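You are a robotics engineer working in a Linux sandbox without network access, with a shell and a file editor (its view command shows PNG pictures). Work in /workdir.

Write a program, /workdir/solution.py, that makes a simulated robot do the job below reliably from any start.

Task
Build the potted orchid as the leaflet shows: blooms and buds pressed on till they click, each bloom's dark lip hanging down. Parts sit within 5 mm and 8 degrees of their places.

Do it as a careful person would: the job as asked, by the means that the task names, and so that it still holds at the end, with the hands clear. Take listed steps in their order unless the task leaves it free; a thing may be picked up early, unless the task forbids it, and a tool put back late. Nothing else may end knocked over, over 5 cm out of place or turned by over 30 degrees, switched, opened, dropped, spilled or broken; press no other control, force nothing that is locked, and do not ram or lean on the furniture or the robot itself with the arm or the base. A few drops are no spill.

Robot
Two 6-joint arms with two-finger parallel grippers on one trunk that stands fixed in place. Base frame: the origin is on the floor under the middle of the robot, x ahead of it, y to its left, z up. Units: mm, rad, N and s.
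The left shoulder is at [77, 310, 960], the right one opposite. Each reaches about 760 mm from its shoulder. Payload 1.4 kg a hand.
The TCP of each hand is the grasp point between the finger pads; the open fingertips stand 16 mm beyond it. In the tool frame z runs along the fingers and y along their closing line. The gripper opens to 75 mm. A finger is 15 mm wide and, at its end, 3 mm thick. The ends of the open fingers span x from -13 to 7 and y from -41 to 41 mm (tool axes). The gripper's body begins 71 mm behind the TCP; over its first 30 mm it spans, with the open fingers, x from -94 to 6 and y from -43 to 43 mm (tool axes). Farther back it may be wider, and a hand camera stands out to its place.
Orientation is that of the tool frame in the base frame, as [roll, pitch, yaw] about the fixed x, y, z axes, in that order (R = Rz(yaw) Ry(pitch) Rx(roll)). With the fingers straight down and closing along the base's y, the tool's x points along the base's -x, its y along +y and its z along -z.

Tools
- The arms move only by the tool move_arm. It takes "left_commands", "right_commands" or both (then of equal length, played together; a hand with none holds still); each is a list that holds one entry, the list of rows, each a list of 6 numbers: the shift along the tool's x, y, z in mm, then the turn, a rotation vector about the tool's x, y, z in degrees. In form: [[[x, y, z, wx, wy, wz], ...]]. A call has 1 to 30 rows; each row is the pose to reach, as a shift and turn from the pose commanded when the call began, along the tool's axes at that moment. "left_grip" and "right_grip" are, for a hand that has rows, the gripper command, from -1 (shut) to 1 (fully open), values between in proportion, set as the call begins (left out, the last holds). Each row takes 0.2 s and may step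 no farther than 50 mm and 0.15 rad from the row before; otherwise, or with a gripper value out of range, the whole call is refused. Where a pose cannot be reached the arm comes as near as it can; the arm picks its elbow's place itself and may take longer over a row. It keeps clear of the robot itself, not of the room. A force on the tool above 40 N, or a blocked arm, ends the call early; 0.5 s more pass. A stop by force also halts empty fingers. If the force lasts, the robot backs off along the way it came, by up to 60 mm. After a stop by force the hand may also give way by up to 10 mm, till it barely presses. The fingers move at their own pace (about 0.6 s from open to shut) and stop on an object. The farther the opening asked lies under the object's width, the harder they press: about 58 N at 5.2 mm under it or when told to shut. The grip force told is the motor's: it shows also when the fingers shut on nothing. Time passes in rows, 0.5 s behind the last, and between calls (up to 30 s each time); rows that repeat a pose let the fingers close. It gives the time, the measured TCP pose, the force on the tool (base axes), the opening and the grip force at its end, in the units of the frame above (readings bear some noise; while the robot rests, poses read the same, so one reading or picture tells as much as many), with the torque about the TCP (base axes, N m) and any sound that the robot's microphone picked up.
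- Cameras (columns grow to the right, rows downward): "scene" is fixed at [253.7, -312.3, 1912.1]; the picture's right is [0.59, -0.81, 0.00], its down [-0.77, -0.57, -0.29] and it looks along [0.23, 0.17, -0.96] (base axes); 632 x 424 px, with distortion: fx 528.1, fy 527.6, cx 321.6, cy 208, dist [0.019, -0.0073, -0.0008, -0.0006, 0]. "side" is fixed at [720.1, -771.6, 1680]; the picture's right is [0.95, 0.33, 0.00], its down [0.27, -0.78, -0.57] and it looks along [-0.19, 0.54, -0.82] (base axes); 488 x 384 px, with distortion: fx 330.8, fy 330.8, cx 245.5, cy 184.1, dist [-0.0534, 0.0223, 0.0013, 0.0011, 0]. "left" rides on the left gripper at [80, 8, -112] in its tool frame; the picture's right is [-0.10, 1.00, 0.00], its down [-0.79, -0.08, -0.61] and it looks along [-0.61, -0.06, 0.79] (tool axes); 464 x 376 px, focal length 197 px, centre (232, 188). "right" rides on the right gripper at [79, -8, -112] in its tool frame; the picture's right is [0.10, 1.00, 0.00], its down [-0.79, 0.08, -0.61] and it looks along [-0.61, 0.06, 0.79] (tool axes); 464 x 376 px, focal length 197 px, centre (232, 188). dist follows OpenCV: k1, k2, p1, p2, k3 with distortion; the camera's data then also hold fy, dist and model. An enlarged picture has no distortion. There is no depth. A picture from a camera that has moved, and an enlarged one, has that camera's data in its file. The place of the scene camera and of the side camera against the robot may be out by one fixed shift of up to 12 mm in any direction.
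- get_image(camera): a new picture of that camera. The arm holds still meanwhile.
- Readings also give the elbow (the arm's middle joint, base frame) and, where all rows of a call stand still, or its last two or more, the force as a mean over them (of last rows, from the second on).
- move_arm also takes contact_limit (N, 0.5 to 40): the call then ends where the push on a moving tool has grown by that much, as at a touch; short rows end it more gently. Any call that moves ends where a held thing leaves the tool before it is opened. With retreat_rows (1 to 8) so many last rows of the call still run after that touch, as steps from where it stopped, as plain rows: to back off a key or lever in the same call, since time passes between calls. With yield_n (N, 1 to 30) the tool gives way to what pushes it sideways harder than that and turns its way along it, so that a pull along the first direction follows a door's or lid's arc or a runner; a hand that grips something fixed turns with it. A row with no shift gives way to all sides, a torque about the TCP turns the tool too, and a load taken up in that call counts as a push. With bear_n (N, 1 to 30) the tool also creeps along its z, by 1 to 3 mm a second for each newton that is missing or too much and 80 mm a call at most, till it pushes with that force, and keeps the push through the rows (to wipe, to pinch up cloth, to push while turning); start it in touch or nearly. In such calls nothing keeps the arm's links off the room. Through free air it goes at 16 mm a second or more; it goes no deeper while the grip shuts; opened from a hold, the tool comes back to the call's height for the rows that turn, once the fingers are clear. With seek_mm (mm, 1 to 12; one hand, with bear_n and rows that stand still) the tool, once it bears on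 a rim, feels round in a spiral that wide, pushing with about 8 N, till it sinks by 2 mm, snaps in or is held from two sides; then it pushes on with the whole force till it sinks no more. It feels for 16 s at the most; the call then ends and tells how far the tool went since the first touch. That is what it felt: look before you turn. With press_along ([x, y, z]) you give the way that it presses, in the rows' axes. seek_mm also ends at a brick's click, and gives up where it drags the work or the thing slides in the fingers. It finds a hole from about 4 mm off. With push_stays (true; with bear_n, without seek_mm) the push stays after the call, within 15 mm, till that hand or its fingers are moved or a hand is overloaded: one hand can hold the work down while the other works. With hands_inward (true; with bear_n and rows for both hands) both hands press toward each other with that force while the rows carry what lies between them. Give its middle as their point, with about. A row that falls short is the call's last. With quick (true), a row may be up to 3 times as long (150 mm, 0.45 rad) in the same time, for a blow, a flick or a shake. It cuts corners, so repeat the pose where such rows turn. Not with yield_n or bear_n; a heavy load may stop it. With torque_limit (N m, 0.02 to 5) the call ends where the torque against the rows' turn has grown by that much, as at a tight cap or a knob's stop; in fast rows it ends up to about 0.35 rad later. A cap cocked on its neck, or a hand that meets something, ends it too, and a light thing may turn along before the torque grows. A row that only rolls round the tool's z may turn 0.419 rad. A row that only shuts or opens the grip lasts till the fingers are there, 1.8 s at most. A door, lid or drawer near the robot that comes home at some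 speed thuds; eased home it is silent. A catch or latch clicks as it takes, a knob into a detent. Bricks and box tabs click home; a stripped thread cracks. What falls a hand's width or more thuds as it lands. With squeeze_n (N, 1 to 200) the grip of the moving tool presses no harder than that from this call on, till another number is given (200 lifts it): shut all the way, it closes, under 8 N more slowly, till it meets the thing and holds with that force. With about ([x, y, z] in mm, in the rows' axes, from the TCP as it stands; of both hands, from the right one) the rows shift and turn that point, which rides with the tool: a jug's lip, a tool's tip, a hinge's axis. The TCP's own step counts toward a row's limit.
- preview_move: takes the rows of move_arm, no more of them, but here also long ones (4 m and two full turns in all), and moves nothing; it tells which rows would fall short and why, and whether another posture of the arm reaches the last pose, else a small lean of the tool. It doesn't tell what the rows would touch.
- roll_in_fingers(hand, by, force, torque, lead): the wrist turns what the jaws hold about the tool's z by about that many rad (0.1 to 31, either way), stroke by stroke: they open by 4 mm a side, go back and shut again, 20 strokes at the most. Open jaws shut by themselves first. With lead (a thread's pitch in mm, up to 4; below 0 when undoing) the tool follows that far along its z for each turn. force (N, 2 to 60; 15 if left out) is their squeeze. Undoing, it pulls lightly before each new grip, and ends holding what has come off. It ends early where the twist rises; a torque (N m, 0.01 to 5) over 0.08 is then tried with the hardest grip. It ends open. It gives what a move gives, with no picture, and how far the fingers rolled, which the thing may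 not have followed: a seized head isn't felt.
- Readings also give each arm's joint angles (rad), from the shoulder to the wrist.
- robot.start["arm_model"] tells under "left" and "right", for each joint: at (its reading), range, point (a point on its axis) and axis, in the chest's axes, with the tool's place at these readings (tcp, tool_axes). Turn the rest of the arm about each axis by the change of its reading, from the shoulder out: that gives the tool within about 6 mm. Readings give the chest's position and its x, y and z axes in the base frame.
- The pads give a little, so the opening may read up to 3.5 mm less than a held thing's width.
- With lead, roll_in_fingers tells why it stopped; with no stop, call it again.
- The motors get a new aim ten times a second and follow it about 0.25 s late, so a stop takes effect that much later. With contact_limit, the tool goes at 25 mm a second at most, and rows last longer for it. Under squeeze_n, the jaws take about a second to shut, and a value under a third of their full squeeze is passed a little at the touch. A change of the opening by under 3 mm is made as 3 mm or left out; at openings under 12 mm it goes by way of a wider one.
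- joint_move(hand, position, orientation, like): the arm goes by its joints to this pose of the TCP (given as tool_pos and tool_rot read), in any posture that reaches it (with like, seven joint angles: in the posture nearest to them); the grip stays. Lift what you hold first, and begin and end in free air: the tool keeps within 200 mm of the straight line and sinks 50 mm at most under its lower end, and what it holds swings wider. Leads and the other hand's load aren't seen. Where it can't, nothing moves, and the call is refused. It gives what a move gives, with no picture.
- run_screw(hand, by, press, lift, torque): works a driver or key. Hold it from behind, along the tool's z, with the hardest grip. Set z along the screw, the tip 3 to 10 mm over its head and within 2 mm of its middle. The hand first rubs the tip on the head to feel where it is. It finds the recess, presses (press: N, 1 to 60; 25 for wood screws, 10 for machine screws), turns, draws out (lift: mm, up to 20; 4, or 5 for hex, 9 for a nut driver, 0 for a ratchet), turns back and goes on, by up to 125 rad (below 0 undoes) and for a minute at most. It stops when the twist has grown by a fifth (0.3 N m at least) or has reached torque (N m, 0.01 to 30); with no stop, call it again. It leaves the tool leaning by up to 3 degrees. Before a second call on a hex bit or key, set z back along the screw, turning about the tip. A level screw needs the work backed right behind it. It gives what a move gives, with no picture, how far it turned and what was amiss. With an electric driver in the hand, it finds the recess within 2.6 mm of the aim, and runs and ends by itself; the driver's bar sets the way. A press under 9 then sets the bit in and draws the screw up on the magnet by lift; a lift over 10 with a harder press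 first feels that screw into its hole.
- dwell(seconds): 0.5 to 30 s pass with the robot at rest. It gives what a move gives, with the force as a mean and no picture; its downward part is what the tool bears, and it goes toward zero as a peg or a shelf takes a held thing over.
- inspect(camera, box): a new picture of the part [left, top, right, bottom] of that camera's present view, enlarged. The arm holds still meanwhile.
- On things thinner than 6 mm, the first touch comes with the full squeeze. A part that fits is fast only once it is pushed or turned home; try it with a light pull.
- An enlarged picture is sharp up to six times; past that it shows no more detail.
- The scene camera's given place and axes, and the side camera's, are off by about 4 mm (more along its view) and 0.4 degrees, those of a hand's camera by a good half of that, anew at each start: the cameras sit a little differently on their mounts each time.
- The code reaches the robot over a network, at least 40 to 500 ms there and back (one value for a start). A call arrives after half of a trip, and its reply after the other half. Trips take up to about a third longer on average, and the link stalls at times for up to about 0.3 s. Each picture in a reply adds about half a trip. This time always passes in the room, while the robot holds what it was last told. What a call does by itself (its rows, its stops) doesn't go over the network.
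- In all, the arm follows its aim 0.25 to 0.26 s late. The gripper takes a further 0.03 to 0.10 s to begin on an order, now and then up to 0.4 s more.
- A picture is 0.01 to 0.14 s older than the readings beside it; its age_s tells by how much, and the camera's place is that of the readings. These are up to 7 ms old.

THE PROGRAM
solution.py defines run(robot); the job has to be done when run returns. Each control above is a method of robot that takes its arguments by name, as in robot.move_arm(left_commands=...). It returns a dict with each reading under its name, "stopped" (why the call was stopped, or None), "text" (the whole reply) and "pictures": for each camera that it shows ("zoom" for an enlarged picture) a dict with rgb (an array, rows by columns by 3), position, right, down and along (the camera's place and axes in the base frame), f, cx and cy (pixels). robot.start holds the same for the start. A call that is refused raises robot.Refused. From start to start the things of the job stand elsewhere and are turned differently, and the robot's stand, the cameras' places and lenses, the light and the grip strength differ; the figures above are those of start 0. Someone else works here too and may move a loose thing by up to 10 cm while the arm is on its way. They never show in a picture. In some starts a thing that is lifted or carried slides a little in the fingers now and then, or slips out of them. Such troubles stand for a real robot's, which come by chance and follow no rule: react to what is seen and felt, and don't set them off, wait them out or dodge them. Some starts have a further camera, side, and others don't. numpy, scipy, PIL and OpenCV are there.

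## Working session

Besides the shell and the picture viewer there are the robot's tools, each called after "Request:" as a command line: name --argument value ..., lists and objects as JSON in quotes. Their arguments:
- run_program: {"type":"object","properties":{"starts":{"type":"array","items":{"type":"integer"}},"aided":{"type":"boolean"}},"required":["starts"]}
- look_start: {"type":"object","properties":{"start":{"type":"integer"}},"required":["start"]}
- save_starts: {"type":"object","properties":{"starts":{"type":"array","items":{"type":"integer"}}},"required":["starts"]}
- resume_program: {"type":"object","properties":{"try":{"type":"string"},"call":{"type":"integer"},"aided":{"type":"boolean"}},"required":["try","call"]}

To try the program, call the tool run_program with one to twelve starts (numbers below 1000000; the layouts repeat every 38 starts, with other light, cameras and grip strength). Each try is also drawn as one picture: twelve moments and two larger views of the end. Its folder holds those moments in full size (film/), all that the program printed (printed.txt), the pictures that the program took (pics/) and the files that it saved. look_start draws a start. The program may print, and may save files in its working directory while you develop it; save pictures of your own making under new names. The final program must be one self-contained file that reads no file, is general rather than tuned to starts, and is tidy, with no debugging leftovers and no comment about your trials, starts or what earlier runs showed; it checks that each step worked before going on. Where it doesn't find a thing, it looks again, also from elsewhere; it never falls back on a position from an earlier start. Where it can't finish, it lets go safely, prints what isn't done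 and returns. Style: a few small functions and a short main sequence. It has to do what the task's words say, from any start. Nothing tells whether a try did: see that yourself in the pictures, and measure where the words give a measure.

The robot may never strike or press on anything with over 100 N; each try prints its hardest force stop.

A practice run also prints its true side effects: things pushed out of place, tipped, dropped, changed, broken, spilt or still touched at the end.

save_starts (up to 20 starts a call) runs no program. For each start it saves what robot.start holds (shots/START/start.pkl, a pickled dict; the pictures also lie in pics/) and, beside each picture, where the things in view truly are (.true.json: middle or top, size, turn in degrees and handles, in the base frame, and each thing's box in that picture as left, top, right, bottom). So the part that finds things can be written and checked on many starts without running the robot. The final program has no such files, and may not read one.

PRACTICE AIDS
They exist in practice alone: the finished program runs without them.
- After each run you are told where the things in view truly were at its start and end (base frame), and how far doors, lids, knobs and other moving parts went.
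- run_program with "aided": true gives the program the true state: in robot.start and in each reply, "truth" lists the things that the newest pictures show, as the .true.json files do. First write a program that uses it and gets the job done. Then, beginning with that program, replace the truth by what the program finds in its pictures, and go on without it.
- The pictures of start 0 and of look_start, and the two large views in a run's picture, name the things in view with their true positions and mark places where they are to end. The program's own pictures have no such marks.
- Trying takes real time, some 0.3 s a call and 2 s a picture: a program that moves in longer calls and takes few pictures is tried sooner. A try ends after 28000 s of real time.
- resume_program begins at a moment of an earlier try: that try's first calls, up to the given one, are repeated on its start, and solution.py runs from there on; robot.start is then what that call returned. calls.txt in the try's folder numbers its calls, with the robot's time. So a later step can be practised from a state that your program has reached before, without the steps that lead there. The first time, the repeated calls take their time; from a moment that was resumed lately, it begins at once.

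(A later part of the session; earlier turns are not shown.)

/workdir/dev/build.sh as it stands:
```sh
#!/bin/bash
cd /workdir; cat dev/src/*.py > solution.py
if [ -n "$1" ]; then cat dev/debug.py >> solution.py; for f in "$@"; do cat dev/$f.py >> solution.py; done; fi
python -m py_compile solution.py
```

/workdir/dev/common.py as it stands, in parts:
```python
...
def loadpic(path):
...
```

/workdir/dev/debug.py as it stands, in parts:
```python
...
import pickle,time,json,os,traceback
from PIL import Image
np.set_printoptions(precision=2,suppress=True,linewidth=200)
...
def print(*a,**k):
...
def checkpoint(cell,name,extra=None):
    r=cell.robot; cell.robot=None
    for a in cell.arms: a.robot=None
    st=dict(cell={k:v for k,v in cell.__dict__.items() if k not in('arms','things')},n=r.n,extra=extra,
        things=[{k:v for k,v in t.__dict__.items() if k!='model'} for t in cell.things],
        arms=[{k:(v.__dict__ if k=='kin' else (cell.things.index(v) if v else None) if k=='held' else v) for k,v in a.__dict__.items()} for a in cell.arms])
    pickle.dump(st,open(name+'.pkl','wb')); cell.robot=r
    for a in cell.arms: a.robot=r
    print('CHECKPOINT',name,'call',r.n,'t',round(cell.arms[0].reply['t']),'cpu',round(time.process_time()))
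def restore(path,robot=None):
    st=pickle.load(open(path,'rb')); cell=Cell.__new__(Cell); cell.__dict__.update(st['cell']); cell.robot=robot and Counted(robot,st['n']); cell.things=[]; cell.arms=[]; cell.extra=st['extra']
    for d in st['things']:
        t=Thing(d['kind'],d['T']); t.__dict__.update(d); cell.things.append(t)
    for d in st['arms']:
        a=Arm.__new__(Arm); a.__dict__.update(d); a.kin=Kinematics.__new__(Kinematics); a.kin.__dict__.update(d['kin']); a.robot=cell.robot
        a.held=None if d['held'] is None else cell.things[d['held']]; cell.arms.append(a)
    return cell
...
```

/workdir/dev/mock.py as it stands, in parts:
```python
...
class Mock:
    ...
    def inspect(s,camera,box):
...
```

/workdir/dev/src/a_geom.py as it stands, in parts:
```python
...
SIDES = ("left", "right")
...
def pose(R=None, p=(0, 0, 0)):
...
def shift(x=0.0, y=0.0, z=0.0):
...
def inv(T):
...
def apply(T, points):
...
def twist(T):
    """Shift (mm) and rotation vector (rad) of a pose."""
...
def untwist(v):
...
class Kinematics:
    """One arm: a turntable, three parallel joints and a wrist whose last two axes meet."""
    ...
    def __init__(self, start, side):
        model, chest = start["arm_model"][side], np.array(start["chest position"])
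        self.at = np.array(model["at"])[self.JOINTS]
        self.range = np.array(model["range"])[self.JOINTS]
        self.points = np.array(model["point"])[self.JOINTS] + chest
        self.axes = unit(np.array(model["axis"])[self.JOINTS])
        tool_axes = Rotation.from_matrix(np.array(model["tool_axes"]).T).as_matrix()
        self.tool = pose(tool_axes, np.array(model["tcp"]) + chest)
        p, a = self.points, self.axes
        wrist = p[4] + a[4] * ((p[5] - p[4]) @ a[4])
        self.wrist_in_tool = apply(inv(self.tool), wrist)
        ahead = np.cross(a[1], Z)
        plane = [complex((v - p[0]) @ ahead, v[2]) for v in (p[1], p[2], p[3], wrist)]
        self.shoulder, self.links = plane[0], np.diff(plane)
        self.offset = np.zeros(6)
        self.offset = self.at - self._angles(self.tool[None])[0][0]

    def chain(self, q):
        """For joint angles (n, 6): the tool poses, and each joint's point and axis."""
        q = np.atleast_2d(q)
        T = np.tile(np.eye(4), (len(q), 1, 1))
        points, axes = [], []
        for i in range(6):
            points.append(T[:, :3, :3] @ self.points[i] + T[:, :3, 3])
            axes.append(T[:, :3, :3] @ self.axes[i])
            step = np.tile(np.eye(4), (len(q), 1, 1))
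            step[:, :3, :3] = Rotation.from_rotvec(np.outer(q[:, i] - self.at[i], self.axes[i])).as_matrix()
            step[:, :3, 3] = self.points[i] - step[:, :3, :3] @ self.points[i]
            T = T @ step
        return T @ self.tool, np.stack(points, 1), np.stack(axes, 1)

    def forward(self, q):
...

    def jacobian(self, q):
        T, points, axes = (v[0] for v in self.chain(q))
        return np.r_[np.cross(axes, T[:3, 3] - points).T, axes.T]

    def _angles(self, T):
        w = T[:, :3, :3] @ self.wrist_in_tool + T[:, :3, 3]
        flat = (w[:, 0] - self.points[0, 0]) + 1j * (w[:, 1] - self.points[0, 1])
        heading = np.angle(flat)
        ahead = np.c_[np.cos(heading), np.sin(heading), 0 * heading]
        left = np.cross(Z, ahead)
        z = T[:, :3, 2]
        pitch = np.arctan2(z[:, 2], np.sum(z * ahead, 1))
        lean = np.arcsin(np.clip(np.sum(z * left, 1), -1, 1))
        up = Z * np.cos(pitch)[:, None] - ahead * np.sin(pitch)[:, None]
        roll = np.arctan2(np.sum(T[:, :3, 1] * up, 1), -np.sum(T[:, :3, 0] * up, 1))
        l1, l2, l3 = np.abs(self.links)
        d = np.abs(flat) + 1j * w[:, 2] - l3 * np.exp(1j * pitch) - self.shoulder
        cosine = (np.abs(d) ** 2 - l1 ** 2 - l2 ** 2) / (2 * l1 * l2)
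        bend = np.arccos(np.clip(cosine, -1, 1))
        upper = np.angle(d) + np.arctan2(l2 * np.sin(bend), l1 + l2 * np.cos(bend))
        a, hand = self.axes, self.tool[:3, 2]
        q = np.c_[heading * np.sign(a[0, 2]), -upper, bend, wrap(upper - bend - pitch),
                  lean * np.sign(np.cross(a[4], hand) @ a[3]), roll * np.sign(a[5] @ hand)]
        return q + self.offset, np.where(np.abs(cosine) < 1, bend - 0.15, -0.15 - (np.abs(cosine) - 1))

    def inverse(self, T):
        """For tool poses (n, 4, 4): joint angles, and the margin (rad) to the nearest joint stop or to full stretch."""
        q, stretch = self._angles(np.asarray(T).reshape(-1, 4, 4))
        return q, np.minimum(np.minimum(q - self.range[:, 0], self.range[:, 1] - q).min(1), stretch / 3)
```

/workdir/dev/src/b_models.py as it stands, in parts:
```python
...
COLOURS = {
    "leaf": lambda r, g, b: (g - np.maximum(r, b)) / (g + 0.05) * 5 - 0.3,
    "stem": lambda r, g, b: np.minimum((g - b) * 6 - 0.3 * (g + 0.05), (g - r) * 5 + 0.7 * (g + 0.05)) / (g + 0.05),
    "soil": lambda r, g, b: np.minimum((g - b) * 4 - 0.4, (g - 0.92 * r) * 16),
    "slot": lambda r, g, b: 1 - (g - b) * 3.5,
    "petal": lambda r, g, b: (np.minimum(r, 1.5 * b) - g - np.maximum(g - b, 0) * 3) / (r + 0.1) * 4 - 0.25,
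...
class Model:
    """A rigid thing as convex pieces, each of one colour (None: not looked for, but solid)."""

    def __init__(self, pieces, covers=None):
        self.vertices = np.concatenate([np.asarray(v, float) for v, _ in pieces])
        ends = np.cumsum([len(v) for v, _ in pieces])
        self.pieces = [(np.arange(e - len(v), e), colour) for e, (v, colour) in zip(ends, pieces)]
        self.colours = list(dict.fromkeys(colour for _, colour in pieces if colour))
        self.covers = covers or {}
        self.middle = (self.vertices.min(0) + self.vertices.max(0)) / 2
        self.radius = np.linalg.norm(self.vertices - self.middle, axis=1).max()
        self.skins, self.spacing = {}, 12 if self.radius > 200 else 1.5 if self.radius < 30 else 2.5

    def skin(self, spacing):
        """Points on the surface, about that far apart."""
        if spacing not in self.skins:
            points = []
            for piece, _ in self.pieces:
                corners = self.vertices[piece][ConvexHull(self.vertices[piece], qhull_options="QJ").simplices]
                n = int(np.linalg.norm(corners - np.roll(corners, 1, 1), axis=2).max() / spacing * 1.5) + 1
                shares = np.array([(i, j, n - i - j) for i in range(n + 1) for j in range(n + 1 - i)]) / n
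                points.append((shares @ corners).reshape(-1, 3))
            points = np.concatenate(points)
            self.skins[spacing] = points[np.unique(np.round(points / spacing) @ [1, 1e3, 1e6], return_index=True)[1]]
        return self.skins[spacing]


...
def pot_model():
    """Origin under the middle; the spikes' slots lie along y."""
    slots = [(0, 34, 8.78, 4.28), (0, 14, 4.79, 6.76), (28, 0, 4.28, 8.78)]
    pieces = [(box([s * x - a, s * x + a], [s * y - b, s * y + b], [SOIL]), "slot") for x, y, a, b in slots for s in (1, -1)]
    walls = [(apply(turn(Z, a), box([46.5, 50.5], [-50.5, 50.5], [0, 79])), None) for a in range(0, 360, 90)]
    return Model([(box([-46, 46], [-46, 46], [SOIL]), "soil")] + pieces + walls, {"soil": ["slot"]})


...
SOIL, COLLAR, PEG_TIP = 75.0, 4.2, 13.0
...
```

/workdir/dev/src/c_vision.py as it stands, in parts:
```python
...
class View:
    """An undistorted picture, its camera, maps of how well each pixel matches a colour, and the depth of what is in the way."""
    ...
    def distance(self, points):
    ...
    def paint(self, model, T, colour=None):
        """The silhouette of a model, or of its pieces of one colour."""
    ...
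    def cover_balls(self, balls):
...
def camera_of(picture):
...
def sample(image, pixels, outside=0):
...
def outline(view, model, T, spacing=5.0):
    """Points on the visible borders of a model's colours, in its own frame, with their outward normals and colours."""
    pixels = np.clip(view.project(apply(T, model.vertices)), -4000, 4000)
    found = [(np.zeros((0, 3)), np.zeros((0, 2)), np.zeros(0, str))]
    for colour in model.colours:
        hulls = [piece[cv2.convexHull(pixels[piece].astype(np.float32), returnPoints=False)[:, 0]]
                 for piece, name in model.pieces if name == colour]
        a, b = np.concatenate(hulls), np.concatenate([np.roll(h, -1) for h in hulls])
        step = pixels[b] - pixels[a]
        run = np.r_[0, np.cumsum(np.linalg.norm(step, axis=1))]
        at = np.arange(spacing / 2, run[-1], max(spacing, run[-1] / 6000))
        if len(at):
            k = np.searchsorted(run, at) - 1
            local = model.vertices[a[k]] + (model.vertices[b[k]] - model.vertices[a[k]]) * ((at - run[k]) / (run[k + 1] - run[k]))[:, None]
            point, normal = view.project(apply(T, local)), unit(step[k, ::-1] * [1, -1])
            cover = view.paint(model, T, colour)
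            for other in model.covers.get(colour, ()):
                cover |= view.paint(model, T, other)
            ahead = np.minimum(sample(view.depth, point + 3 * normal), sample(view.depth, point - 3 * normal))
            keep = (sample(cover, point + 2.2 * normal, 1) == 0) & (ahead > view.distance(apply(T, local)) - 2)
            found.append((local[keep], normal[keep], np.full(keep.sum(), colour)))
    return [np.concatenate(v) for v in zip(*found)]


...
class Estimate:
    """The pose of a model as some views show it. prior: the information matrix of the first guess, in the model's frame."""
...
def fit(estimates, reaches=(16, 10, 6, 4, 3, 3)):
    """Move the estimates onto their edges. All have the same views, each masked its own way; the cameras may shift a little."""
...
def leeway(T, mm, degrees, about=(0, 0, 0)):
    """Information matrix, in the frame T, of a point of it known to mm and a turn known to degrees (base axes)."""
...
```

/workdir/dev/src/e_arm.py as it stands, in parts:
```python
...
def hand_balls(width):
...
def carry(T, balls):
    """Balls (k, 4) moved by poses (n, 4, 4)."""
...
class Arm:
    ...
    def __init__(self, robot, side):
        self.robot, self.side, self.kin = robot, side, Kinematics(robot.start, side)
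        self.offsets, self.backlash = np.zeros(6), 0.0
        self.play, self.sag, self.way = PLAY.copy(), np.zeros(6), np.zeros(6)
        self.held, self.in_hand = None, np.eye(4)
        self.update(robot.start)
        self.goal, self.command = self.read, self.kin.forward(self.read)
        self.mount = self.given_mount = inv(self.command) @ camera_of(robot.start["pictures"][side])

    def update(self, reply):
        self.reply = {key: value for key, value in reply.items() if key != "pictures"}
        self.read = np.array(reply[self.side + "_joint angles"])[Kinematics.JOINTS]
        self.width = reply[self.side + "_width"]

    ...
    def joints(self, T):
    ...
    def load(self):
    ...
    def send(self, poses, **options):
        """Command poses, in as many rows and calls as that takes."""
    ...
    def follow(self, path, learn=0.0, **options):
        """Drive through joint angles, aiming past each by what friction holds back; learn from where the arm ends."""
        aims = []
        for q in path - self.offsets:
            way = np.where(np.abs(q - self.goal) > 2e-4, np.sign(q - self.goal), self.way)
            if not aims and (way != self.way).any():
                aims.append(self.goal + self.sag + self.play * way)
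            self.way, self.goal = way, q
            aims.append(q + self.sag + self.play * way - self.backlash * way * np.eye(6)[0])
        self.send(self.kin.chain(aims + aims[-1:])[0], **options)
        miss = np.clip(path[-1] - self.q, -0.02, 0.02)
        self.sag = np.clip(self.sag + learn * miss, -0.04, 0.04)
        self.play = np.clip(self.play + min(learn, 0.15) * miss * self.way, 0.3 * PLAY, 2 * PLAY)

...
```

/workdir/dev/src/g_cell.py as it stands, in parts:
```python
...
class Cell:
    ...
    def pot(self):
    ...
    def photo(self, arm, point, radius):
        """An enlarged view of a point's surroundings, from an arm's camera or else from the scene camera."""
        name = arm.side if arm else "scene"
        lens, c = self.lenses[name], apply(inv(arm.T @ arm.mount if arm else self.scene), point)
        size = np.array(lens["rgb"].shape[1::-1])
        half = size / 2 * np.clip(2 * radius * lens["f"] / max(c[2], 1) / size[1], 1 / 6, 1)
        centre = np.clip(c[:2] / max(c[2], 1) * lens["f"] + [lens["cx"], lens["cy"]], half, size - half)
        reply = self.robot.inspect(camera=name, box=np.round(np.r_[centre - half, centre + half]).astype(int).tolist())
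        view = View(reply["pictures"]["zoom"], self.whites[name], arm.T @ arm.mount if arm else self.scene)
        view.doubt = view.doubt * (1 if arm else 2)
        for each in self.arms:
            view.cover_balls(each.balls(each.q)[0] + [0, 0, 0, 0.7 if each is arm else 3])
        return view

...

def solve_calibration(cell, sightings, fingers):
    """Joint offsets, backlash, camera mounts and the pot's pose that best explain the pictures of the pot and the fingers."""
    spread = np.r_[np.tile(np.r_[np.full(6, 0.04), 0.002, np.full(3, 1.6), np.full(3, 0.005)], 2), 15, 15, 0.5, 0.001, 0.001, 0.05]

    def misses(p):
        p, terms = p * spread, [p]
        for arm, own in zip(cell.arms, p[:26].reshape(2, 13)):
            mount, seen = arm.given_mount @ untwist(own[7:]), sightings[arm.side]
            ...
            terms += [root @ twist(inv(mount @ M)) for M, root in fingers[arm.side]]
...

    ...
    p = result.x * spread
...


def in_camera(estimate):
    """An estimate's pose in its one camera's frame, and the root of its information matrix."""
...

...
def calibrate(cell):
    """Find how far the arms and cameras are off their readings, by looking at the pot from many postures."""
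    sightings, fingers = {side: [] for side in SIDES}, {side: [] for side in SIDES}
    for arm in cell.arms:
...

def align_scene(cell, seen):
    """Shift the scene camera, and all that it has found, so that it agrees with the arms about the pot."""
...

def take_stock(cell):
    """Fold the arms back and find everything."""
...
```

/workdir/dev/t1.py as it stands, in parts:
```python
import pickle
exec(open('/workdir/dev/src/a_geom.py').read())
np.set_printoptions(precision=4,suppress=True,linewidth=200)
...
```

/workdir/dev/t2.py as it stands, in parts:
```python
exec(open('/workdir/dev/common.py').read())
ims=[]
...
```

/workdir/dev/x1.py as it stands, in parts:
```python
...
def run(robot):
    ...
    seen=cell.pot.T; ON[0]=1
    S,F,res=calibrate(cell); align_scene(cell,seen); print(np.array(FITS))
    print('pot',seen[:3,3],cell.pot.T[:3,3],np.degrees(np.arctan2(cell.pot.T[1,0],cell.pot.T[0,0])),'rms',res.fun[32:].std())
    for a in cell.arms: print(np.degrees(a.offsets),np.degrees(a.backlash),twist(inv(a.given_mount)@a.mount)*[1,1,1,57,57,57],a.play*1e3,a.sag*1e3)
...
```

Request:
run_program --starts '[5]'

```text
start 5: the program ran to its end; ended at 204 s after 77 calls; force stops 0; side effects: none; picture: runs/015_start5/film.png
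truly, at the start (base frame, mm): orchid pot middle [470.0, 34.0, 779.0], turned -69.0 degrees; long orchid leaf middle [325.0, -34.0, 770.0], turned 0.0 degrees; long orchid leaf middle [325.0, 102.0, 770.0], turned 0.0 degrees; short orchid leaf middle [305.0, 34.0, 770.0], turned 0.0 degrees; short orchid leaf middle [305.0, -102.0, 770.0], turned 0.0 degrees; tall flower spike middle [470.0, 299.0, 759.0], turned -25.0 degrees; short flower spike middle [516.0, -326.0, 759.0], turned -153.0 degrees; orchid bloom middle [280.0, 205.0, 757.0], turned -88.0 degrees; orchid bloom middle [354.0, 207.0, 757.0], turned -53.0 degrees; orchid bloom middle [278.0, 279.0, 757.0], turned -108.0 degrees; orchid bloom middle [352.0, 281.0, 757.0], turned -38.0 degrees; orchid bloom middle [227.0, 356.0, 749.0], turned -29.0 degrees; orchid bloom middle [350.0, 355.0, 757.0], turned -133.0 degrees; orchid bud middle [317.0, 525.0, 747.0], turned 53.0 degrees; orchid bloom middle [215.0, -231.0, 749.0], turned -155.0 degrees; orchid bloom middle [367.0, -171.0, 757.0], turned -57.0 degrees
truly, at the end (base frame, mm): orchid pot middle [470.0, 34.0, 779.0], turned -69.0 degrees; long orchid leaf middle [325.0, -34.0, 770.0], turned 0.0 degrees; long orchid leaf middle [325.0, 102.0, 770.0], turned 0.0 degrees; short orchid leaf middle [305.0, 34.0, 770.0], turned 0.0 degrees; short orchid leaf middle [305.0, -102.0, 770.0], turned 0.0 degrees; tall flower spike middle [470.0, 299.0, 759.0], turned -25.0 degrees; short flower spike middle [516.0, -326.0, 759.0], turned -153.0 degrees; orchid bloom middle [280.0, 205.0, 757.0], turned -88.0 degrees; orchid bloom middle [354.0, 207.0, 757.0], turned -53.0 degrees; orchid bloom middle [278.0, 279.0, 757.0], turned -108.0 degrees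; orchid bloom middle [352.0, 281.0, 757.0], turned -38.0 degrees; orchid bloom middle [227.0, 356.0, 749.0], turned -29.0 degrees; orchid bloom middle [350.0, 355.0, 757.0], turned -133.0 degrees; orchid bud middle [317.0, 525.0, 747.0], turned 53.0 degrees; orchid bloom middle [215.0, -231.0, 749.0], turned -155.0 degrees; orchid bloom middle [367.0, -171.0, 757.0], turned -57.0 degrees
```

```bash
cd /workdir && d=$(ls -d runs/*_start5 | tail -1); cat $d/log.txt; python dev/mont.py pics/a.png 6 0.6 $d/fit*.jpg
```

```text
{}
CHECKPOINT stock call 13 t 9 cpu 7
[0.68 0.68 0.67 0.88 0.72 0.96 0.75 0.73 0.72 0.88 0.96 0.73 0.78 0.76 0.75 0.91 0.74 0.71 0.89 0.77 0.91 0.98]
pot [472.82  43.54 740.  ] [476.51  22.78 738.77] 19.093249045262496 rms 1.9714322958453088
[ 0.21 -0.47  1.3  -3.93 -2.04 -0.09] -0.13712623522188616 [ 1.16  1.45 -4.4  -0.27 -0.04 -0.04] [ 3.86 16.79 18.72 16.59 11.05 10.1 ] [ 3.47  1.88 -2.98 -0.62  4.43  2.77]
[-1.36 -0.06  0.67  0.45  1.58  2.47] -0.16057061500114275 [ 1.03  0.43 -1.83 -0.24 -0.21  0.1 ] [ 7.29 18.39 18.21 19.62 12.57 13.66] [ 0.07  5.07 -5.46 -2.28  2.14 -0.4 ]
CHECKPOINT calibrated call 77 t 114 cpu 16
```

View /workdir/pics/a.png

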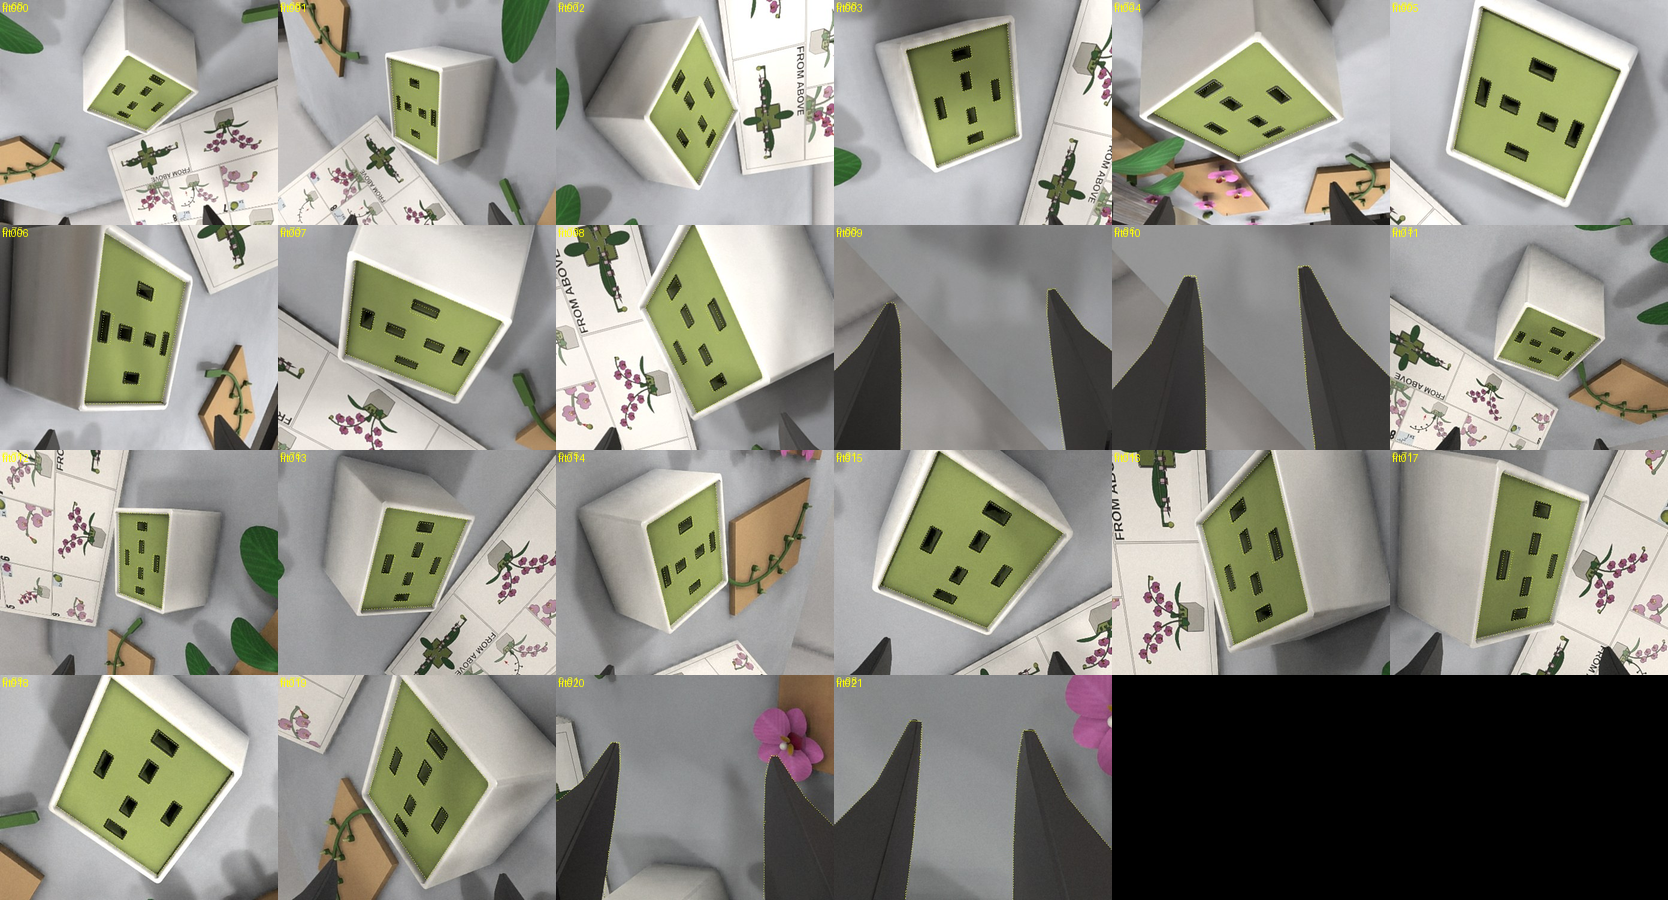

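```bash
cd /workdir && python - <<'EOF'
p='dev/src/b_models.py'; s=open(p).read()
s=s.replace("[0, 79])), None) for a","[0, 79])), \"rim\") for a").replace('{"soil": ["slot"]})','{"soil": ["slot", "rim"]})')
s=s.replace("for _, colour in pieces if colour))","for _, colour in pieces if colour in COLOURS))")
s=s.replace("each of one colour (None: not looked for, but solid).","each of one colour; those of other colours than COLOURS aren't looked for.")
open(p,'w').write(s)
p='dev/src/c_vision.py'; s=open(p).read()
s=s.replace('''            cover = view.paint(model, T, colour)
            for other in model.covers.get(colour, ()):
                cover |= view.paint(model, T, other)
            ahead = np.minimum(sample(view.depth, point + 3 * normal), sample(view.depth, point - 3 * normal))
            keep = (sample(cover, point + 2.2 * normal, 1) == 0) & (ahead > view.distance(apply(T, local)) - 2)
''','''            ahead = np.minimum(sample(view.depth, point + 3 * normal), sample(view.depth, point - 3 * normal))
            keep = (sample(view.paint(model, T, colour), point + 2.2 * normal, 1) == 0) & (ahead > view.distance(apply(T, local)) - 2)
            for other in model.covers.get(colour, ()):
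                keep &= sample(view.paint(model, T, other), point - 2 * normal) == 0
''')
open(p,'w').write(s)
p='dev/common.py'; s=open(p).read()
s=s.replace("from PIL import Image","exec(open('/workdir/dev/debug.py').read()); print=say\nfrom PIL import Image")
open(p,'w').write(s)
EOF
cat > dev/t3.py <<'EOF'
exec(open('/workdir/dev/common.py').read())
d=sys.argv[1]; cell=restore(d+'/calibrated.pkl'); S,F=cell.extra
zs=sorted(glob.glob(d+'/pics/*_zoom.png'))[-22:]
out={}
for a,files in zip(cell.arms,(zs[:9],zs[11:20])):
    out[a.side]=[]
    for (read,way,M,root),f in zip(S[a.side],files):
        p=loadpic(f); v=View(p,cell.whites[a.side]); v.doubt=np.array([.5,.5,.5,.0015,.0015,.0015]); T=v.camera@M
        v.cover_balls(carry(v.camera[None]@inv(a.mount),hand_balls(75))[0]+[0,0,0,1])
        e,=fit([Estimate(cell.pot.model,T,leeway(T,25,6,SOIL*Z),[v])],(6,4,3,3,3))
        M2,r2=in_camera(e); out[a.side].append((read,way,M2,r2))
        print(a.side,round(e.share,2),twist(inv(M)@M2)*[1,1,1,57,57,57],'creep',(a.joints(camera_of(p)@inv(a.given_mount))-read)*1e3)
pickle.dump((out,F),open('/workdir/dev/tmp.pkl','wb'))
EOF
python -W ignore dev/t3.py runs/015_start5
cat > dev/t4.py <<'EOF'
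exec(open('/workdir/dev/common.py').read())
cell=restore(sys.argv[1]+'/calibrated.pkl'); S,F=pickle.load(open('/workdir/dev/tmp.pkl','rb'))
for i in range(3):
    r=solve_calibration(cell,S,F); print(cell.pot.T[:3,3],r.fun[32:].std(),r.nfev)
for a in cell.arms:
    print(np.degrees(a.offsets),np.degrees(a.backlash),twist(inv(a.given_mount)@a.mount)*[1,1,1,57,57,57])
    for read,way,M,root in S[a.side]:
        T=a.kin.forward(read+a.offsets+a.backlash*way*np.eye(6)[0])@a.mount@M
        print('   ',apply(T,SOIL*Z)-apply(cell.pot.T,SOIL*Z),np.degrees(cell.pot.T[:3,:3]@twist(inv(cell.pot.T)@T)[3:]),read,way)
EOF
python -W ignore dev/t4.py runs/015_start5
```

```text
left 0.77 [-4.83  6.17  4.98 -0.36  0.34 -0.34] creep [-0.49  0.7   1.2  -0.95  1.16 -0.74]
left 0.72 [-2.54  3.5   2.36 -1.6   0.87 -0.95] creep [-1.91 -1.   -0.26  1.97  0.07  0.54]
left 0.74 [-5.57  7.    5.79 -0.05 -0.02 -0.01] creep [-0.06 -0.23 -0.02  1.13  0.91 -0.33]
left 0.89 [ 0.27  0.82  0.09  0.54 -0.39  0.22] creep [ 0.01  2.34 -4.    2.84  0.13  2.44]
left 0.89 [ 4.49  7.47  5.08  0.15  0.21 -0.1 ] creep [-0.79  1.78 -1.59  0.67 -1.06  1.02]
left 0.94 [-0.94 -0.11  0.12 -0.09  0.62 -0.05] creep [-0.25 -1.84  2.45  1.47  0.04  3.92]
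left 0.92 [-0.31  0.44  0.17 -1.43  0.25 -0.22] creep [-0.08 -0.57  0.36  0.94  0.53  0.34]
left 0.94 [ 0.99 -0.18 -0.05 -0.11 -2.05 -0.06] creep [-0.37 -0.4   0.97  3.76  0.99  5.32]
left 0.89 [-0.91  1.06  0.93  0.6  -1.76  0.71] creep [-0.41 -2.02  2.21  1.18  0.54  1.92]
right 0.79 [-4.09 -3.44  3.74 -0.73 -1.06 -0.76] creep [ 1.55  0.08 -0.66 -1.36 -1.64  0.76]
right 0.8 [ 1.37 -0.39 -0.49 -0.36 -1.91 -0.21] creep [ 2.13 -0.3  -0.01 -0.55 -0.43  0.18]
right 0.88 [-3.89  3.35  4.33  0.31 -0.74  0.26] creep [-0.54 -0.08 -1.43  2.63 -0.5   1.95]
right 0.83 [-4.18 -5.94  4.85  0.59  0.32  0.29] creep [ 0.32  2.32 -4.91  1.31  0.07  0.08]
right 0.82 [-1.33 -0.2   0.69 -0.65  0.81 -0.28] creep [ 0.24  2.51 -7.34  3.86  2.2   0.92]
right 0.9 [-2.77  2.1   2.42  0.75 -1.49  0.83] creep [ 0.49  1.12 -1.42 -0.98  0.58 -1.78]
right 0.94 [-0.01  0.12  0.27  0.07 -1.88 -0.03] creep [-1.63  0.08 -0.46  0.34 -2.15  0.21]
right 0.89 [-0.49 -0.3   0.96  0.44  0.37  0.03] creep [-0.2  -0.19 -0.38  2.32 -1.8  -0.54]
right 0.88 [-4.17 -4.73  3.97 -0.1   0.23  0.11] creep [ 0.84 -1.77  1.95 -0.95 -2.46  0.35]
[474.17  21.47 738.14] 0.7817721516894109 8
[474.23  21.41 737.65] 0.7669766176832047 8
[474.29  21.35 737.23] 0.7564627381893566 8
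[ 0.52 -0.28  1.   -3.59 -2.02  0.38] -0.12459238453857856 [ 0.91  1.51 -3.04 -0.15  0.08 -0.01]
    [ 0.35  0.39 -0.26] [-0.38 -0.23  0.02] [ 0.59 -0.19  2.    0.64  1.61  0.05] [ 1. -1.  1. -1.  1. -1.]
    [-0.71  0.42 -0.9 ] [-0.4   0.05 -0.04] [-0.11  0.15  2.08  0.5   0.78  0.59] [-1.  1.  1. -1. -1.  1.]
    [-0.49 -0.69 -1.02] [-0.44  0.25  0.01] [ 1.19 -0.1   2.35  0.28  2.26 -0.9 ] [ 1. -1.  1. -1.  1. -1.]
    [ 0.8   0.81 -0.32] [-0.34  0.03  0.06] [ 0.94  0.81  0.74  1.44  2.04 -0.42] [-1.  1. -1.  1. -1.  1.]
    [-0.01  0.1   0.96] [-0.79  0.06  0.11] [ 0.31  0.9   0.87  1.39  0.9  -1.51] [-1.  1.  1. -1. -1. -1.]
    [ 0.17  0.49 -0.13] [-0.97  0.45 -0.18] [0.4  0.56 1.04 1.34 1.49 1.18] [ 1. -1.  1. -1.  1.  1.]
    [ 0.3  -1.29 -0.46] [-0.42  0.24 -0.29] [ 0.63  0.13  2.53 -0.36  1.46 -1.68] [ 1. -1.  1. -1. -1. -1.]
    [ 0.52 -0.45  0.47] [-0.07 -0.24 -0.08] [0.93 0.32 1.53 1.05 2.23 1.59] [ 1.  1. -1.  1.  1.  1.]
    [ 0.56 -0.83 -0.88] [ 0.07 -0.2   0.45] [ 0.62  0.13  2.52 -0.33  1.88  1.8 ] [-1. -1.  1. -1. -1.  1.]
[-1.4   0.5   0.02  1.12  1.49  2.28] -0.11550154917554845 [ 0.91  0.4  -1.06 -0.19 -0.16  0.07]
    [ 0.15  0.53 -0.68] [ 0.16 -0.4  -0.05] [ 0.57  0.    1.83  0.63  1.44 -0.16] [ 1.  1. -1. -1. -1. -1.]
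    [ 0.09 -0.14 -0.84] [-0.18 -0.   -0.  ] [ 1.29  0.09  2.13  0.31  2.27 -0.83] [ 1.  1.  1. -1.  1. -1.]
    [ 1.57 -0.62 -1.1 ] [-0.25 -0.37 -0.36] [1.01 0.11 1.74 0.84 2.11 1.88] [-1.  1. -1.  1. -1.  1.]
    [-0.49 -0.88  1.07] [ 0.74 -0.26 -0.26] [0.1  0.87 0.99 1.17 0.65 0.11] [-1.  1. -1.  1. -1. -1.]
    [ 0.15 -0.55 -2.68] [-0.79 -0.05 -0.21] [0.7  0.93 0.67 1.35 1.77 1.4 ] [ 1.  1. -1.  1.  1.  1.]
    [-0.11  0.18  1.  ] [ 0.21 -0.15  0.14] [ 1.27  0.89  1.    1.17  2.44 -0.14] [ 1. -1.  1. -1.  1. -1.]
    [0.51 0.37 0.05] [ 0.25 -0.56 -0.14] [ 0.59  0.23  2.41 -0.41  1.57  1.56] [-1. -1.  1. -1. -1.  1.]
    [-0.49  1.22 -0.21] [-0.17  0.27  0.29] [ 0.68  0.67  0.81  1.41  1.37 -1.73] [ 1.  1. -1.  1. -1. -1.]
    [ 0.72 -0.46  0.3 ] [ 0.06 -0.26 -0.01] [ 0.79  0.23  2.4  -0.41  1.53 -1.62] [ 1. -1.  1. -1.  1.  1.]
```

```bash
cd /workdir && python -W ignore dev/armerr.py 2>&1 | grep -v -e mounts -e '^ \[' | cut -c1-200; grep -n "truth\|470" dev/fitpot*.py | head
```

```text
raw mean [-5.1  -3.51  4.91 -2.79 -1.64  0.71] sd [2.53 2.4  3.89 0.38 0.41 0.54]
 rms mm [2.53 2.34 2.26] deg [0.41 0.37 0.31]
   off [ 0.25 -2.21  3.41 -3.72 -1.07  0.66] mount [ 0.63 -0.19 -2.99] [-0.24 -0.08 -0.7 ] world [0. 0. 0.] [0. 0. 0.]
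w rms mm [1.11 1.26 0.71] deg [0.18 0.24 0.2 ]
   off [ 1.86 -0.73  1.46 -4.16 -1.92 -0.28] mount [ 0.06 -0.1  -1.03] [-0.2   0.13 -1.15] world [ 2.43 14.62  1.12] [ 0.88 -0.13  2.43]
wg rms mm [1.01 1.06 0.64] deg [0.19 0.26 0.2 ]
   off [-1.75 -1.91  2.58 -3.7  -1.72 -0.02] mount [-0.08  0.   -0.38] [-0.22  0.02 -0.95] world [ 0.95  3.97 -1.44] [ 0.12 -1.02 -1.28]
wgb rms mm [0.8  0.94 0.57] deg [0.17 0.25 0.17]
   off [-4.11 -0.78  1.86 -3.43 -1.6  -0.21] mount [-0.39 -0.13 -3.  ] [-0.21 -0.04 -1.03] world [-0.6  -2.91 -2.35] [-0.41 -1.66 -3.53]
wgbc rms mm [0.81 0.94 0.57] deg [0.16 0.24 0.15]
   off [-3.83 -0.44  0.92 -1.71 -1.59 -0.15] mount [-0.4  -0.1  -3.13] [-0.2  -0.04 -0.98] world [-0.54 -2.15 -2.73] [-0.35 -1.57 -3.25]
   g [ -0.     0.14  -0.15   0.75   3.07 261.31] b [-0.16 -0.06 -0.06 -0.05 -0.01 -0.  ] c [ 0.   -0.44  0.92 -1.71  0.05 -0.14]
raw mean [ 0.49 -3.51 -1.3  -0.96  0.52 -2.35] sd [1.72 1.81 1.31 0.62 1.04 0.31]
 rms mm [1.11 1.31 0.65] deg [0.26 0.32 0.14]
   off [-0.    0.22 -0.39  1.15  1.49  3.12] mount [-0.26  0.02  0.86] [ 0.02  0.24 -0.98] world [0. 0. 0.] [0. 0. 0.]
w rms mm [0.89 0.95 0.56] deg [0.12 0.16 0.13]
   off [ 0.81 -0.6   0.63  0.75  1.41  2.99] mount [ 0.01 -0.01  1.07] [ 0.15  0.08 -0.18] world [  2.22 -11.49   1.06] [-0.61  0.28 -0.21]
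wg rms mm [0.86 0.9  0.58] deg [0.12 0.15 0.13]
   off [-0.64 -0.9   0.46  0.87  1.4   2.67] mount [-0.11  0.06  1.33] [0.17 0.04 0.05] world [ 1.59 -7.33 -0.21] [-0.3  -0.1   1.23]
wgb rms mm [0.25 0.42 0.4 ] deg [0.12 0.13 0.05]
   off [-0.72 -0.64  0.1   1.06  1.44  3.1 ] mount [-0.39 -0.    0.14] [ 0.18  0.01 -0.34] world [ 1.47 -6.72 -1.43] [-0.23 -0.12  1.3 ]
wgbc rms mm [0.24 0.41 0.4 ] deg [0.13 0.13 0.05]
   off [-0.67 -0.33  0.05  0.53  1.45  3.09] mount [-0.39 -0.    0.14] [ 0.19  0.01 -0.33] world [ 1.51 -6.89 -1.47] [-0.24 -0.11  1.25]
   g [   0.      0.05    0.01    0.53    0.7  -419.41] b [-0.16 -0.07 -0.   -0.01 -0.06 -0.04] c [ 0.   -0.33  0.05  0.53 -0.02  0.  ]
dev/fitpot.py:7:T0=shift(470,34,815)@turn(Z,-69+90)
dev/fitpot2.py:5:T0=shift(470,34,815)@turn(Z,-69+90); D=[]
```

```bash
cd /workdir && python - <<'EOF'
p='dev/src/a_geom.py'; s=open(p).read()
s=s.replace("        self.offset = np.zeros(6)\n","        self.base, self.offset = np.eye(4), np.zeros(6)\n")
s=s.replace("T = np.tile(np.eye(4), (len(q), 1, 1))\n        points","T = np.tile(self.base, (len(q), 1, 1))\n        points")
s=s.replace("self._angles(np.asarray(T).reshape(-1, 4, 4))","self._angles(inv(self.base) @ np.asarray(T).reshape(-1, 4, 4))")
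a=s.index("    def jacobian"); b=s.index("    def _angles"); s=s[:a]+s[b:]
open(p,'w').write(s)
p='dev/src/e_arm.py'; s=open(p).read()
s=s.replace("self.robot, self.side, self.kin = robot, side, Kinematics(robot.start, side)","self.robot, self.side = robot, side\n        self.kin, self.nominal = Kinematics(robot.start, side), Kinematics(robot.start, side)")
s=s.replace('''        self.read = np.array(reply[self.side + "_joint angles"])[Kinematics.JOINTS]
''','''        T = self.nominal.forward(np.array(reply[self.side + "_joint angles"])[Kinematics.JOINTS])
        self.read = self.nominal.inverse(pose(T[:3, :3], reply[self.side + "_tool_pos"]))[0][0]
''')
s=s.replace("self.kin.forward(self.read)","self.nominal.forward(self.read)").replace("self.send(self.kin.chain(aims","self.send(self.nominal.chain(aims")
open(p,'w').write(s)
p='dev/src/g_cell.py'; s=open(p).read()
s=s.replace('''        reply = self.robot.inspect(camera=name, box=np.round(np.r_[centre - half, centre + half]).astype(int).tolist())
        view = View(reply["pictures"]["zoom"], self''','''        picture = self.robot.inspect(camera=name, box=np.round(np.r_[centre - half, centre + half]).astype(int).tolist())["pictures"]["zoom"]
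        if arm:
            arm.read = arm.nominal.inverse(camera_of(picture) @ inv(arm.given_mount))[0][0]
        view = View(picture, self''')
a=s.index("def solve_calibration"); b=s.index("def in_camera")
s=s[:a]+'''def solve_calibration(cell, sightings, fingers, seen):
    """The arms' errors and the pot's pose that best explain the pictures of the pot and of the fingers."""
    own_spread = np.r_[np.full(6, 0.04), 0.002, np.full(3, 1.6), np.full(3, 0.005), np.full(3, 2.0), np.full(3, 0.002)]
    spread = np.r_[own_spread, own_spread, 0.03, 7, 7, 0.5, 0.001, 0.001, 0.007]

    def adopt(p):
        for arm, own in zip(cell.arms, p[:38].reshape(2, 19)):
            arm.offsets, arm.backlash, arm.mount = own[:6], own[6], arm.given_mount @ untwist(own[7:13])
            foot = arm.kin.points[0]
            arm.kin.base = untwist(np.eye(6)[5] * p[38]) @ shift(*foot) @ untwist(own[13:]) @ shift(*-foot)
        cell.pot.T = seen @ untwist(p[39:])

    def misses(p):
        adopt(p * spread)
        terms = [p]
        for arm in cell.arms:
            qs = [read + arm.offsets + arm.backlash * way * np.eye(6)[0] for read, way, _, _ in sightings[arm.side]]
            for T, (_, _, M, root) in zip(arm.kin.chain(qs)[0] if qs else (), sightings[arm.side]):
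                terms.append(root @ twist(inv(T @ arm.mount @ M) @ cell.pot.T))
            terms += [root @ twist(inv(arm.mount @ M)) for M, root in fingers[arm.side]]
        return np.concatenate(terms)

    result = least_squares(misses, np.zeros(len(spread)), loss="soft_l1", f_scale=3, max_nfev=12)
    adopt(result.x * spread)
    return result


'''+s[b:]
s=s.replace("solve_calibration(cell, sightings, fingers)\n","solve_calibration(cell, sightings, fingers, seen)\n")
s=s.replace("sightings, fingers = {side: [] for side in SIDES}, {side: [] for side in SIDES}","sightings, fingers, seen = {side: [] for side in SIDES}, {side: [] for side in SIDES}, cell.pot.T")
a=s.index("def align_scene"); b=s.index("def take_stock")
s=s[:a]+s[b:]
open(p,'w').write(s)
p='dev/debug.py'; s=open(p).read()
s=s.replace("v.__dict__ if k=='kin'","v.__dict__ if k in('kin','nominal')").replace("a.kin.__dict__.update(d['kin']);","a.kin.__dict__.update(d['kin']); a.nominal=Kinematics.__new__(Kinematics); a.nominal.__dict__.update(d['nominal']);")
open(p,'w').write(s)
p='dev/x1.py'; s=open(p).read()
s=s.replace("; align_scene(cell,seen)","").replace("res.fun[32:].std())","res.fun[45:].std(),'trunk',res.x[38]*1.72,res.nfev)").replace("(S,F))","(S,F,seen))")
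open(p,'w').write(s)
EOF
dev/build.sh x1
```

```text
(no output)
```

Request:
run_program --starts '[0,2,5,7]'

```text
start 0: the program ran to its end; ended at 231 s after 76 calls; force stops 0; side effects: none; picture: runs/016_start0/film.png
truly, at the start (base frame, mm): orchid pot middle [639.0, -36.0, 779.0], turned -156.0 degrees; long orchid leaf middle [475.0, -84.0, 770.0], turned 0.0 degrees; long orchid leaf middle [475.0, 52.0, 770.0], turned 0.0 degrees; short orchid leaf middle [491.0, -18.0, 762.0], turned -173.0 degrees; short orchid leaf middle [455.0, -152.0, 770.0], turned 0.0 degrees; tall flower spike middle [623.0, 249.0, 759.0], turned -41.0 degrees; short flower spike middle [757.0, -422.0, 759.0], turned 12.0 degrees; orchid bloom middle [442.0, 136.0, 757.0], turned -145.0 degrees; orchid bloom middle [524.0, 120.0, 757.0], turned -53.0 degrees; orchid bloom middle [448.0, 467.0, 749.0], turned 9.0 degrees; orchid bloom middle [522.0, 194.0, 757.0], turned -38.0 degrees; orchid bloom middle [375.0, 265.0, 749.0], turned -17.0 degrees; orchid bloom middle [520.0, 268.0, 757.0], turned -133.0 degrees; orchid bud middle [386.0, 159.0, 747.0], turned 132.0 degrees; orchid bloom middle [665.0, -155.0, 749.0], turned 49.0 degrees; orchid bloom middle [437.0, -374.0, 757.0], turned -2.0 degrees
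truly, at the end (base frame, mm): orchid pot middle [639.0, -36.0, 779.0], turned -156.0 degrees; long orchid leaf middle [475.0, -84.0, 770.0], turned 0.0 degrees; long orchid leaf middle [475.0, 52.0, 770.0], turned 0.0 degrees; short orchid leaf middle [491.0, -18.0, 762.0], turned -173.0 degrees; short orchid leaf middle [455.0, -152.0, 770.0], turned 0.0 degrees; tall flower spike middle [623.0, 249.0, 759.0], turned -41.0 degrees; short flower spike middle [757.0, -422.0, 759.0], turned 12.0 degrees; orchid bloom middle [442.0, 136.0, 757.0], turned -145.0 degrees; orchid bloom middle [524.0, 120.0, 757.0], turned -53.0 degrees; orchid bloom middle [448.0, 467.0, 749.0], turned 9.0 degrees; orchid bloom middle [522.0, 194.0, 757.0], turned -38.0 degrees; orchid bloom middle [375.0, 265.0, 749.0], turned -17.0 degrees; orchid bloom middle [520.0, 268.0, 757.0], turned -133.0 degrees; orchid bud middle [386.0, 159.0, 747.0], turned 132.0 degrees; orchid bloom middle [665.0, -155.0, 749.0], turned 49.0 degrees; orchid bloom middle [437.0, -374.0, 757.0], turned -2.0 degrees

start 2: the program ran to its end; ended at 229 s after 80 calls; force stops 0; side effects: none; picture: runs/016_start2/film.png
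truly, at the start (base frame, mm): orchid pot middle [480.0, -4.0, 779.0], turned 84.0 degrees; long orchid leaf middle [379.0, -69.0, 755.0], turned -109.0 degrees; long orchid leaf middle [378.0, 88.0, 770.0], turned -1.0 degrees; short orchid leaf middle [356.0, 20.0, 770.0], turned -1.0 degrees; short orchid leaf middle [289.0, -121.0, 762.0], turned 4.0 degrees; tall flower spike middle [622.0, 333.0, 759.0], turned -36.0 degrees; short flower spike middle [503.0, -347.0, 759.0], turned -105.0 degrees; orchid bloom middle [291.0, 170.0, 749.0], turned 78.0 degrees; orchid bloom middle [410.0, 182.0, 757.0], turned -57.0 degrees; orchid bloom middle [310.0, 267.0, 750.0], turned -179.0 degrees; orchid bloom middle [549.0, 116.0, 749.0], turned 162.0 degrees; orchid bloom middle [341.0, 332.0, 757.0], turned -82.0 degrees; orchid bloom middle [415.0, 330.0, 757.0], turned -137.0 degrees; orchid bud middle [273.0, 430.0, 747.0], turned -141.0 degrees; orchid bloom middle [341.0, -187.0, 757.0], turned -98.0 degrees; orchid bloom middle [298.0, -341.0, 749.0], turned -100.0 degrees
truly, at the end (base frame, mm): orchid pot middle [480.0, -4.0, 779.0], turned 84.0 degrees; long orchid leaf middle [379.0, -69.0, 755.0], turned -109.0 degrees; long orchid leaf middle [378.0, 88.0, 770.0], turned -1.0 degrees; short orchid leaf middle [356.0, 20.0, 770.0], turned -1.0 degrees; short orchid leaf middle [289.0, -121.0, 762.0], turned 4.0 degrees; tall flower spike middle [622.0, 333.0, 759.0], turned -36.0 degrees; short flower spike middle [503.0, -347.0, 759.0], turned -105.0 degrees; orchid bloom middle [291.0, 170.0, 749.0], turned 78.0 degrees; orchid bloom middle [410.0, 182.0, 757.0], turned -57.0 degrees; orchid bloom middle [310.0, 267.0, 750.0], turned -179.0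 degrees; orchid bloom middle [549.0, 116.0, 749.0], turned 162.0 degrees; orchid bloom middle [341.0, 332.0, 757.0], turned -82.0 degrees; orchid bloom middle [415.0, 330.0, 757.0], turned -137.0 degrees; orchid bud middle [273.0, 430.0, 747.0], turned -141.0 degrees; orchid bloom middle [341.0, -187.0, 757.0], turned -98.0 degrees; orchid bloom middle [298.0, -341.0, 749.0], turned -100.0 degrees

start 5: the program ran to its end; ended at 219 s after 79 calls; force stops 0; side effects: none; picture: runs/016_start5/film.png
truly, at the start (base frame, mm): orchid pot middle [470.0, 34.0, 779.0], turned -69.0 degrees; long orchid leaf middle [325.0, -34.0, 770.0], turned 0.0 degrees; long orchid leaf middle [325.0, 102.0, 770.0], turned 0.0 degrees; short orchid leaf middle [305.0, 34.0, 770.0], turned 0.0 degrees; short orchid leaf middle [305.0, -102.0, 770.0], turned 0.0 degrees; tall flower spike middle [470.0, 299.0, 759.0], turned -25.0 degrees; short flower spike middle [516.0, -326.0, 759.0], turned -153.0 degrees; orchid bloom middle [280.0, 205.0, 757.0], turned -88.0 degrees; orchid bloom middle [354.0, 207.0, 757.0], turned -53.0 degrees; orchid bloom middle [278.0, 279.0, 757.0], turned -108.0 degrees; orchid bloom middle [352.0, 281.0, 757.0], turned -38.0 degrees; orchid bloom middle [227.0, 356.0, 749.0], turned -29.0 degrees; orchid bloom middle [350.0, 355.0, 757.0], turned -133.0 degrees; orchid bud middle [317.0, 525.0, 747.0], turned 53.0 degrees; orchid bloom middle [215.0, -231.0, 749.0], turned -155.0 degrees; orchid bloom middle [367.0, -171.0, 757.0], turned -57.0 degrees
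truly, at the end (base frame, mm): orchid pot middle [470.0, 34.0, 779.0], turned -69.0 degrees; long orchid leaf middle [325.0, -34.0, 770.0], turned 0.0 degrees; long orchid leaf middle [325.0, 102.0, 770.0], turned 0.0 degrees; short orchid leaf middle [305.0, 34.0, 770.0], turned 0.0 degrees; short orchid leaf middle [305.0, -102.0, 770.0], turned 0.0 degrees; tall flower spike middle [470.0, 299.0, 759.0], turned -25.0 degrees; short flower spike middle [516.0, -326.0, 759.0], turned -153.0 degrees; orchid bloom middle [280.0, 205.0, 757.0], turned -88.0 degrees; orchid bloom middle [354.0, 207.0, 757.0], turned -53.0 degrees; orchid bloom middle [278.0, 279.0, 757.0], turned -108.0 degrees; orchid bloom middle [352.0, 281.0, 757.0], turned -38.0 degrees; orchid bloom middle [227.0, 356.0, 749.0], turned -29.0 degrees; orchid bloom middle [350.0, 355.0, 757.0], turned -133.0 degrees; orchid bud middle [317.0, 525.0, 747.0], turned 53.0 degrees; orchid bloom middle [215.0, -231.0, 749.0], turned -155.0 degrees; orchid bloom middle [367.0, -171.0, 757.0], turned -57.0 degrees

start 7: the program ran to its end; ended at 254 s after 90 calls; force stops 0; side effects: none; picture: runs/016_start7/film.png
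truly, at the start (base frame, mm): orchid pot middle [573.0, -51.0, 779.0], turned -1.0 degrees; long orchid leaf middle [375.0, -34.0, 770.0], turned 0.0 degrees; long orchid leaf middle [273.0, 46.0, 750.0], turned 93.0 degrees; short orchid leaf middle [530.0, 123.0, 749.0], turned 109.0 degrees; short orchid leaf middle [368.0, 58.0, 762.0], turned 132.0 degrees; tall flower spike middle [597.0, 342.0, 759.0], turned -45.0 degrees; short flower spike middle [451.0, -404.0, 756.0], turned -179.0 degrees; orchid bloom middle [483.0, 8.0, 749.0], turned 92.0 degrees; orchid bloom middle [370.0, 540.0, 749.0], turned -64.0 degrees; orchid bloom middle [315.0, 176.0, 750.0], turned 114.0 degrees; orchid bloom middle [411.0, 266.0, 757.0], turned -39.0 degrees; orchid bloom middle [256.0, 338.0, 749.0], turned -29.0 degrees; orchid bloom middle [410.0, 340.0, 757.0], turned -134.0 degrees; orchid bud middle [326.0, 323.0, 755.0], turned -103.0 degrees; orchid bloom middle [275.0, -184.0, 749.0], turned 175.0 degrees; orchid bloom middle [461.0, -102.0, 749.0], turned -72.0 degrees
truly, at the end (base frame, mm): orchid pot middle [573.0, -51.0, 779.0], turned -1.0 degrees; long orchid leaf middle [375.0, -34.0, 770.0], turned 0.0 degrees; long orchid leaf middle [273.0, 46.0, 750.0], turned 93.0 degrees; short orchid leaf middle [530.0, 123.0, 749.0], turned 109.0 degrees; short orchid leaf middle [368.0, 58.0, 762.0], turned 132.0 degrees; tall flower spike middle [597.0, 342.0, 759.0], turned -45.0 degrees; short flower spike middle [451.0, -404.0, 756.0], turned -179.0 degrees; orchid bloom middle [483.0, 8.0, 749.0], turned 92.0 degrees; orchid bloom middle [370.0, 540.0, 749.0], turned -64.0 degrees; orchid bloom middle [315.0, 176.0, 750.0], turned 114.0 degrees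; orchid bloom middle [411.0, 266.0, 757.0], turned -39.0 degrees; orchid bloom middle [256.0, 338.0, 749.0], turned -29.0 degrees; orchid bloom middle [410.0, 340.0, 757.0], turned -134.0 degrees; orchid bud middle [326.0, 323.0, 755.0], turned -103.0 degrees; orchid bloom middle [275.0, -184.0, 749.0], turned 175.0 degrees; orchid bloom middle [461.0, -102.0, 749.0], turned -72.0 degrees
```

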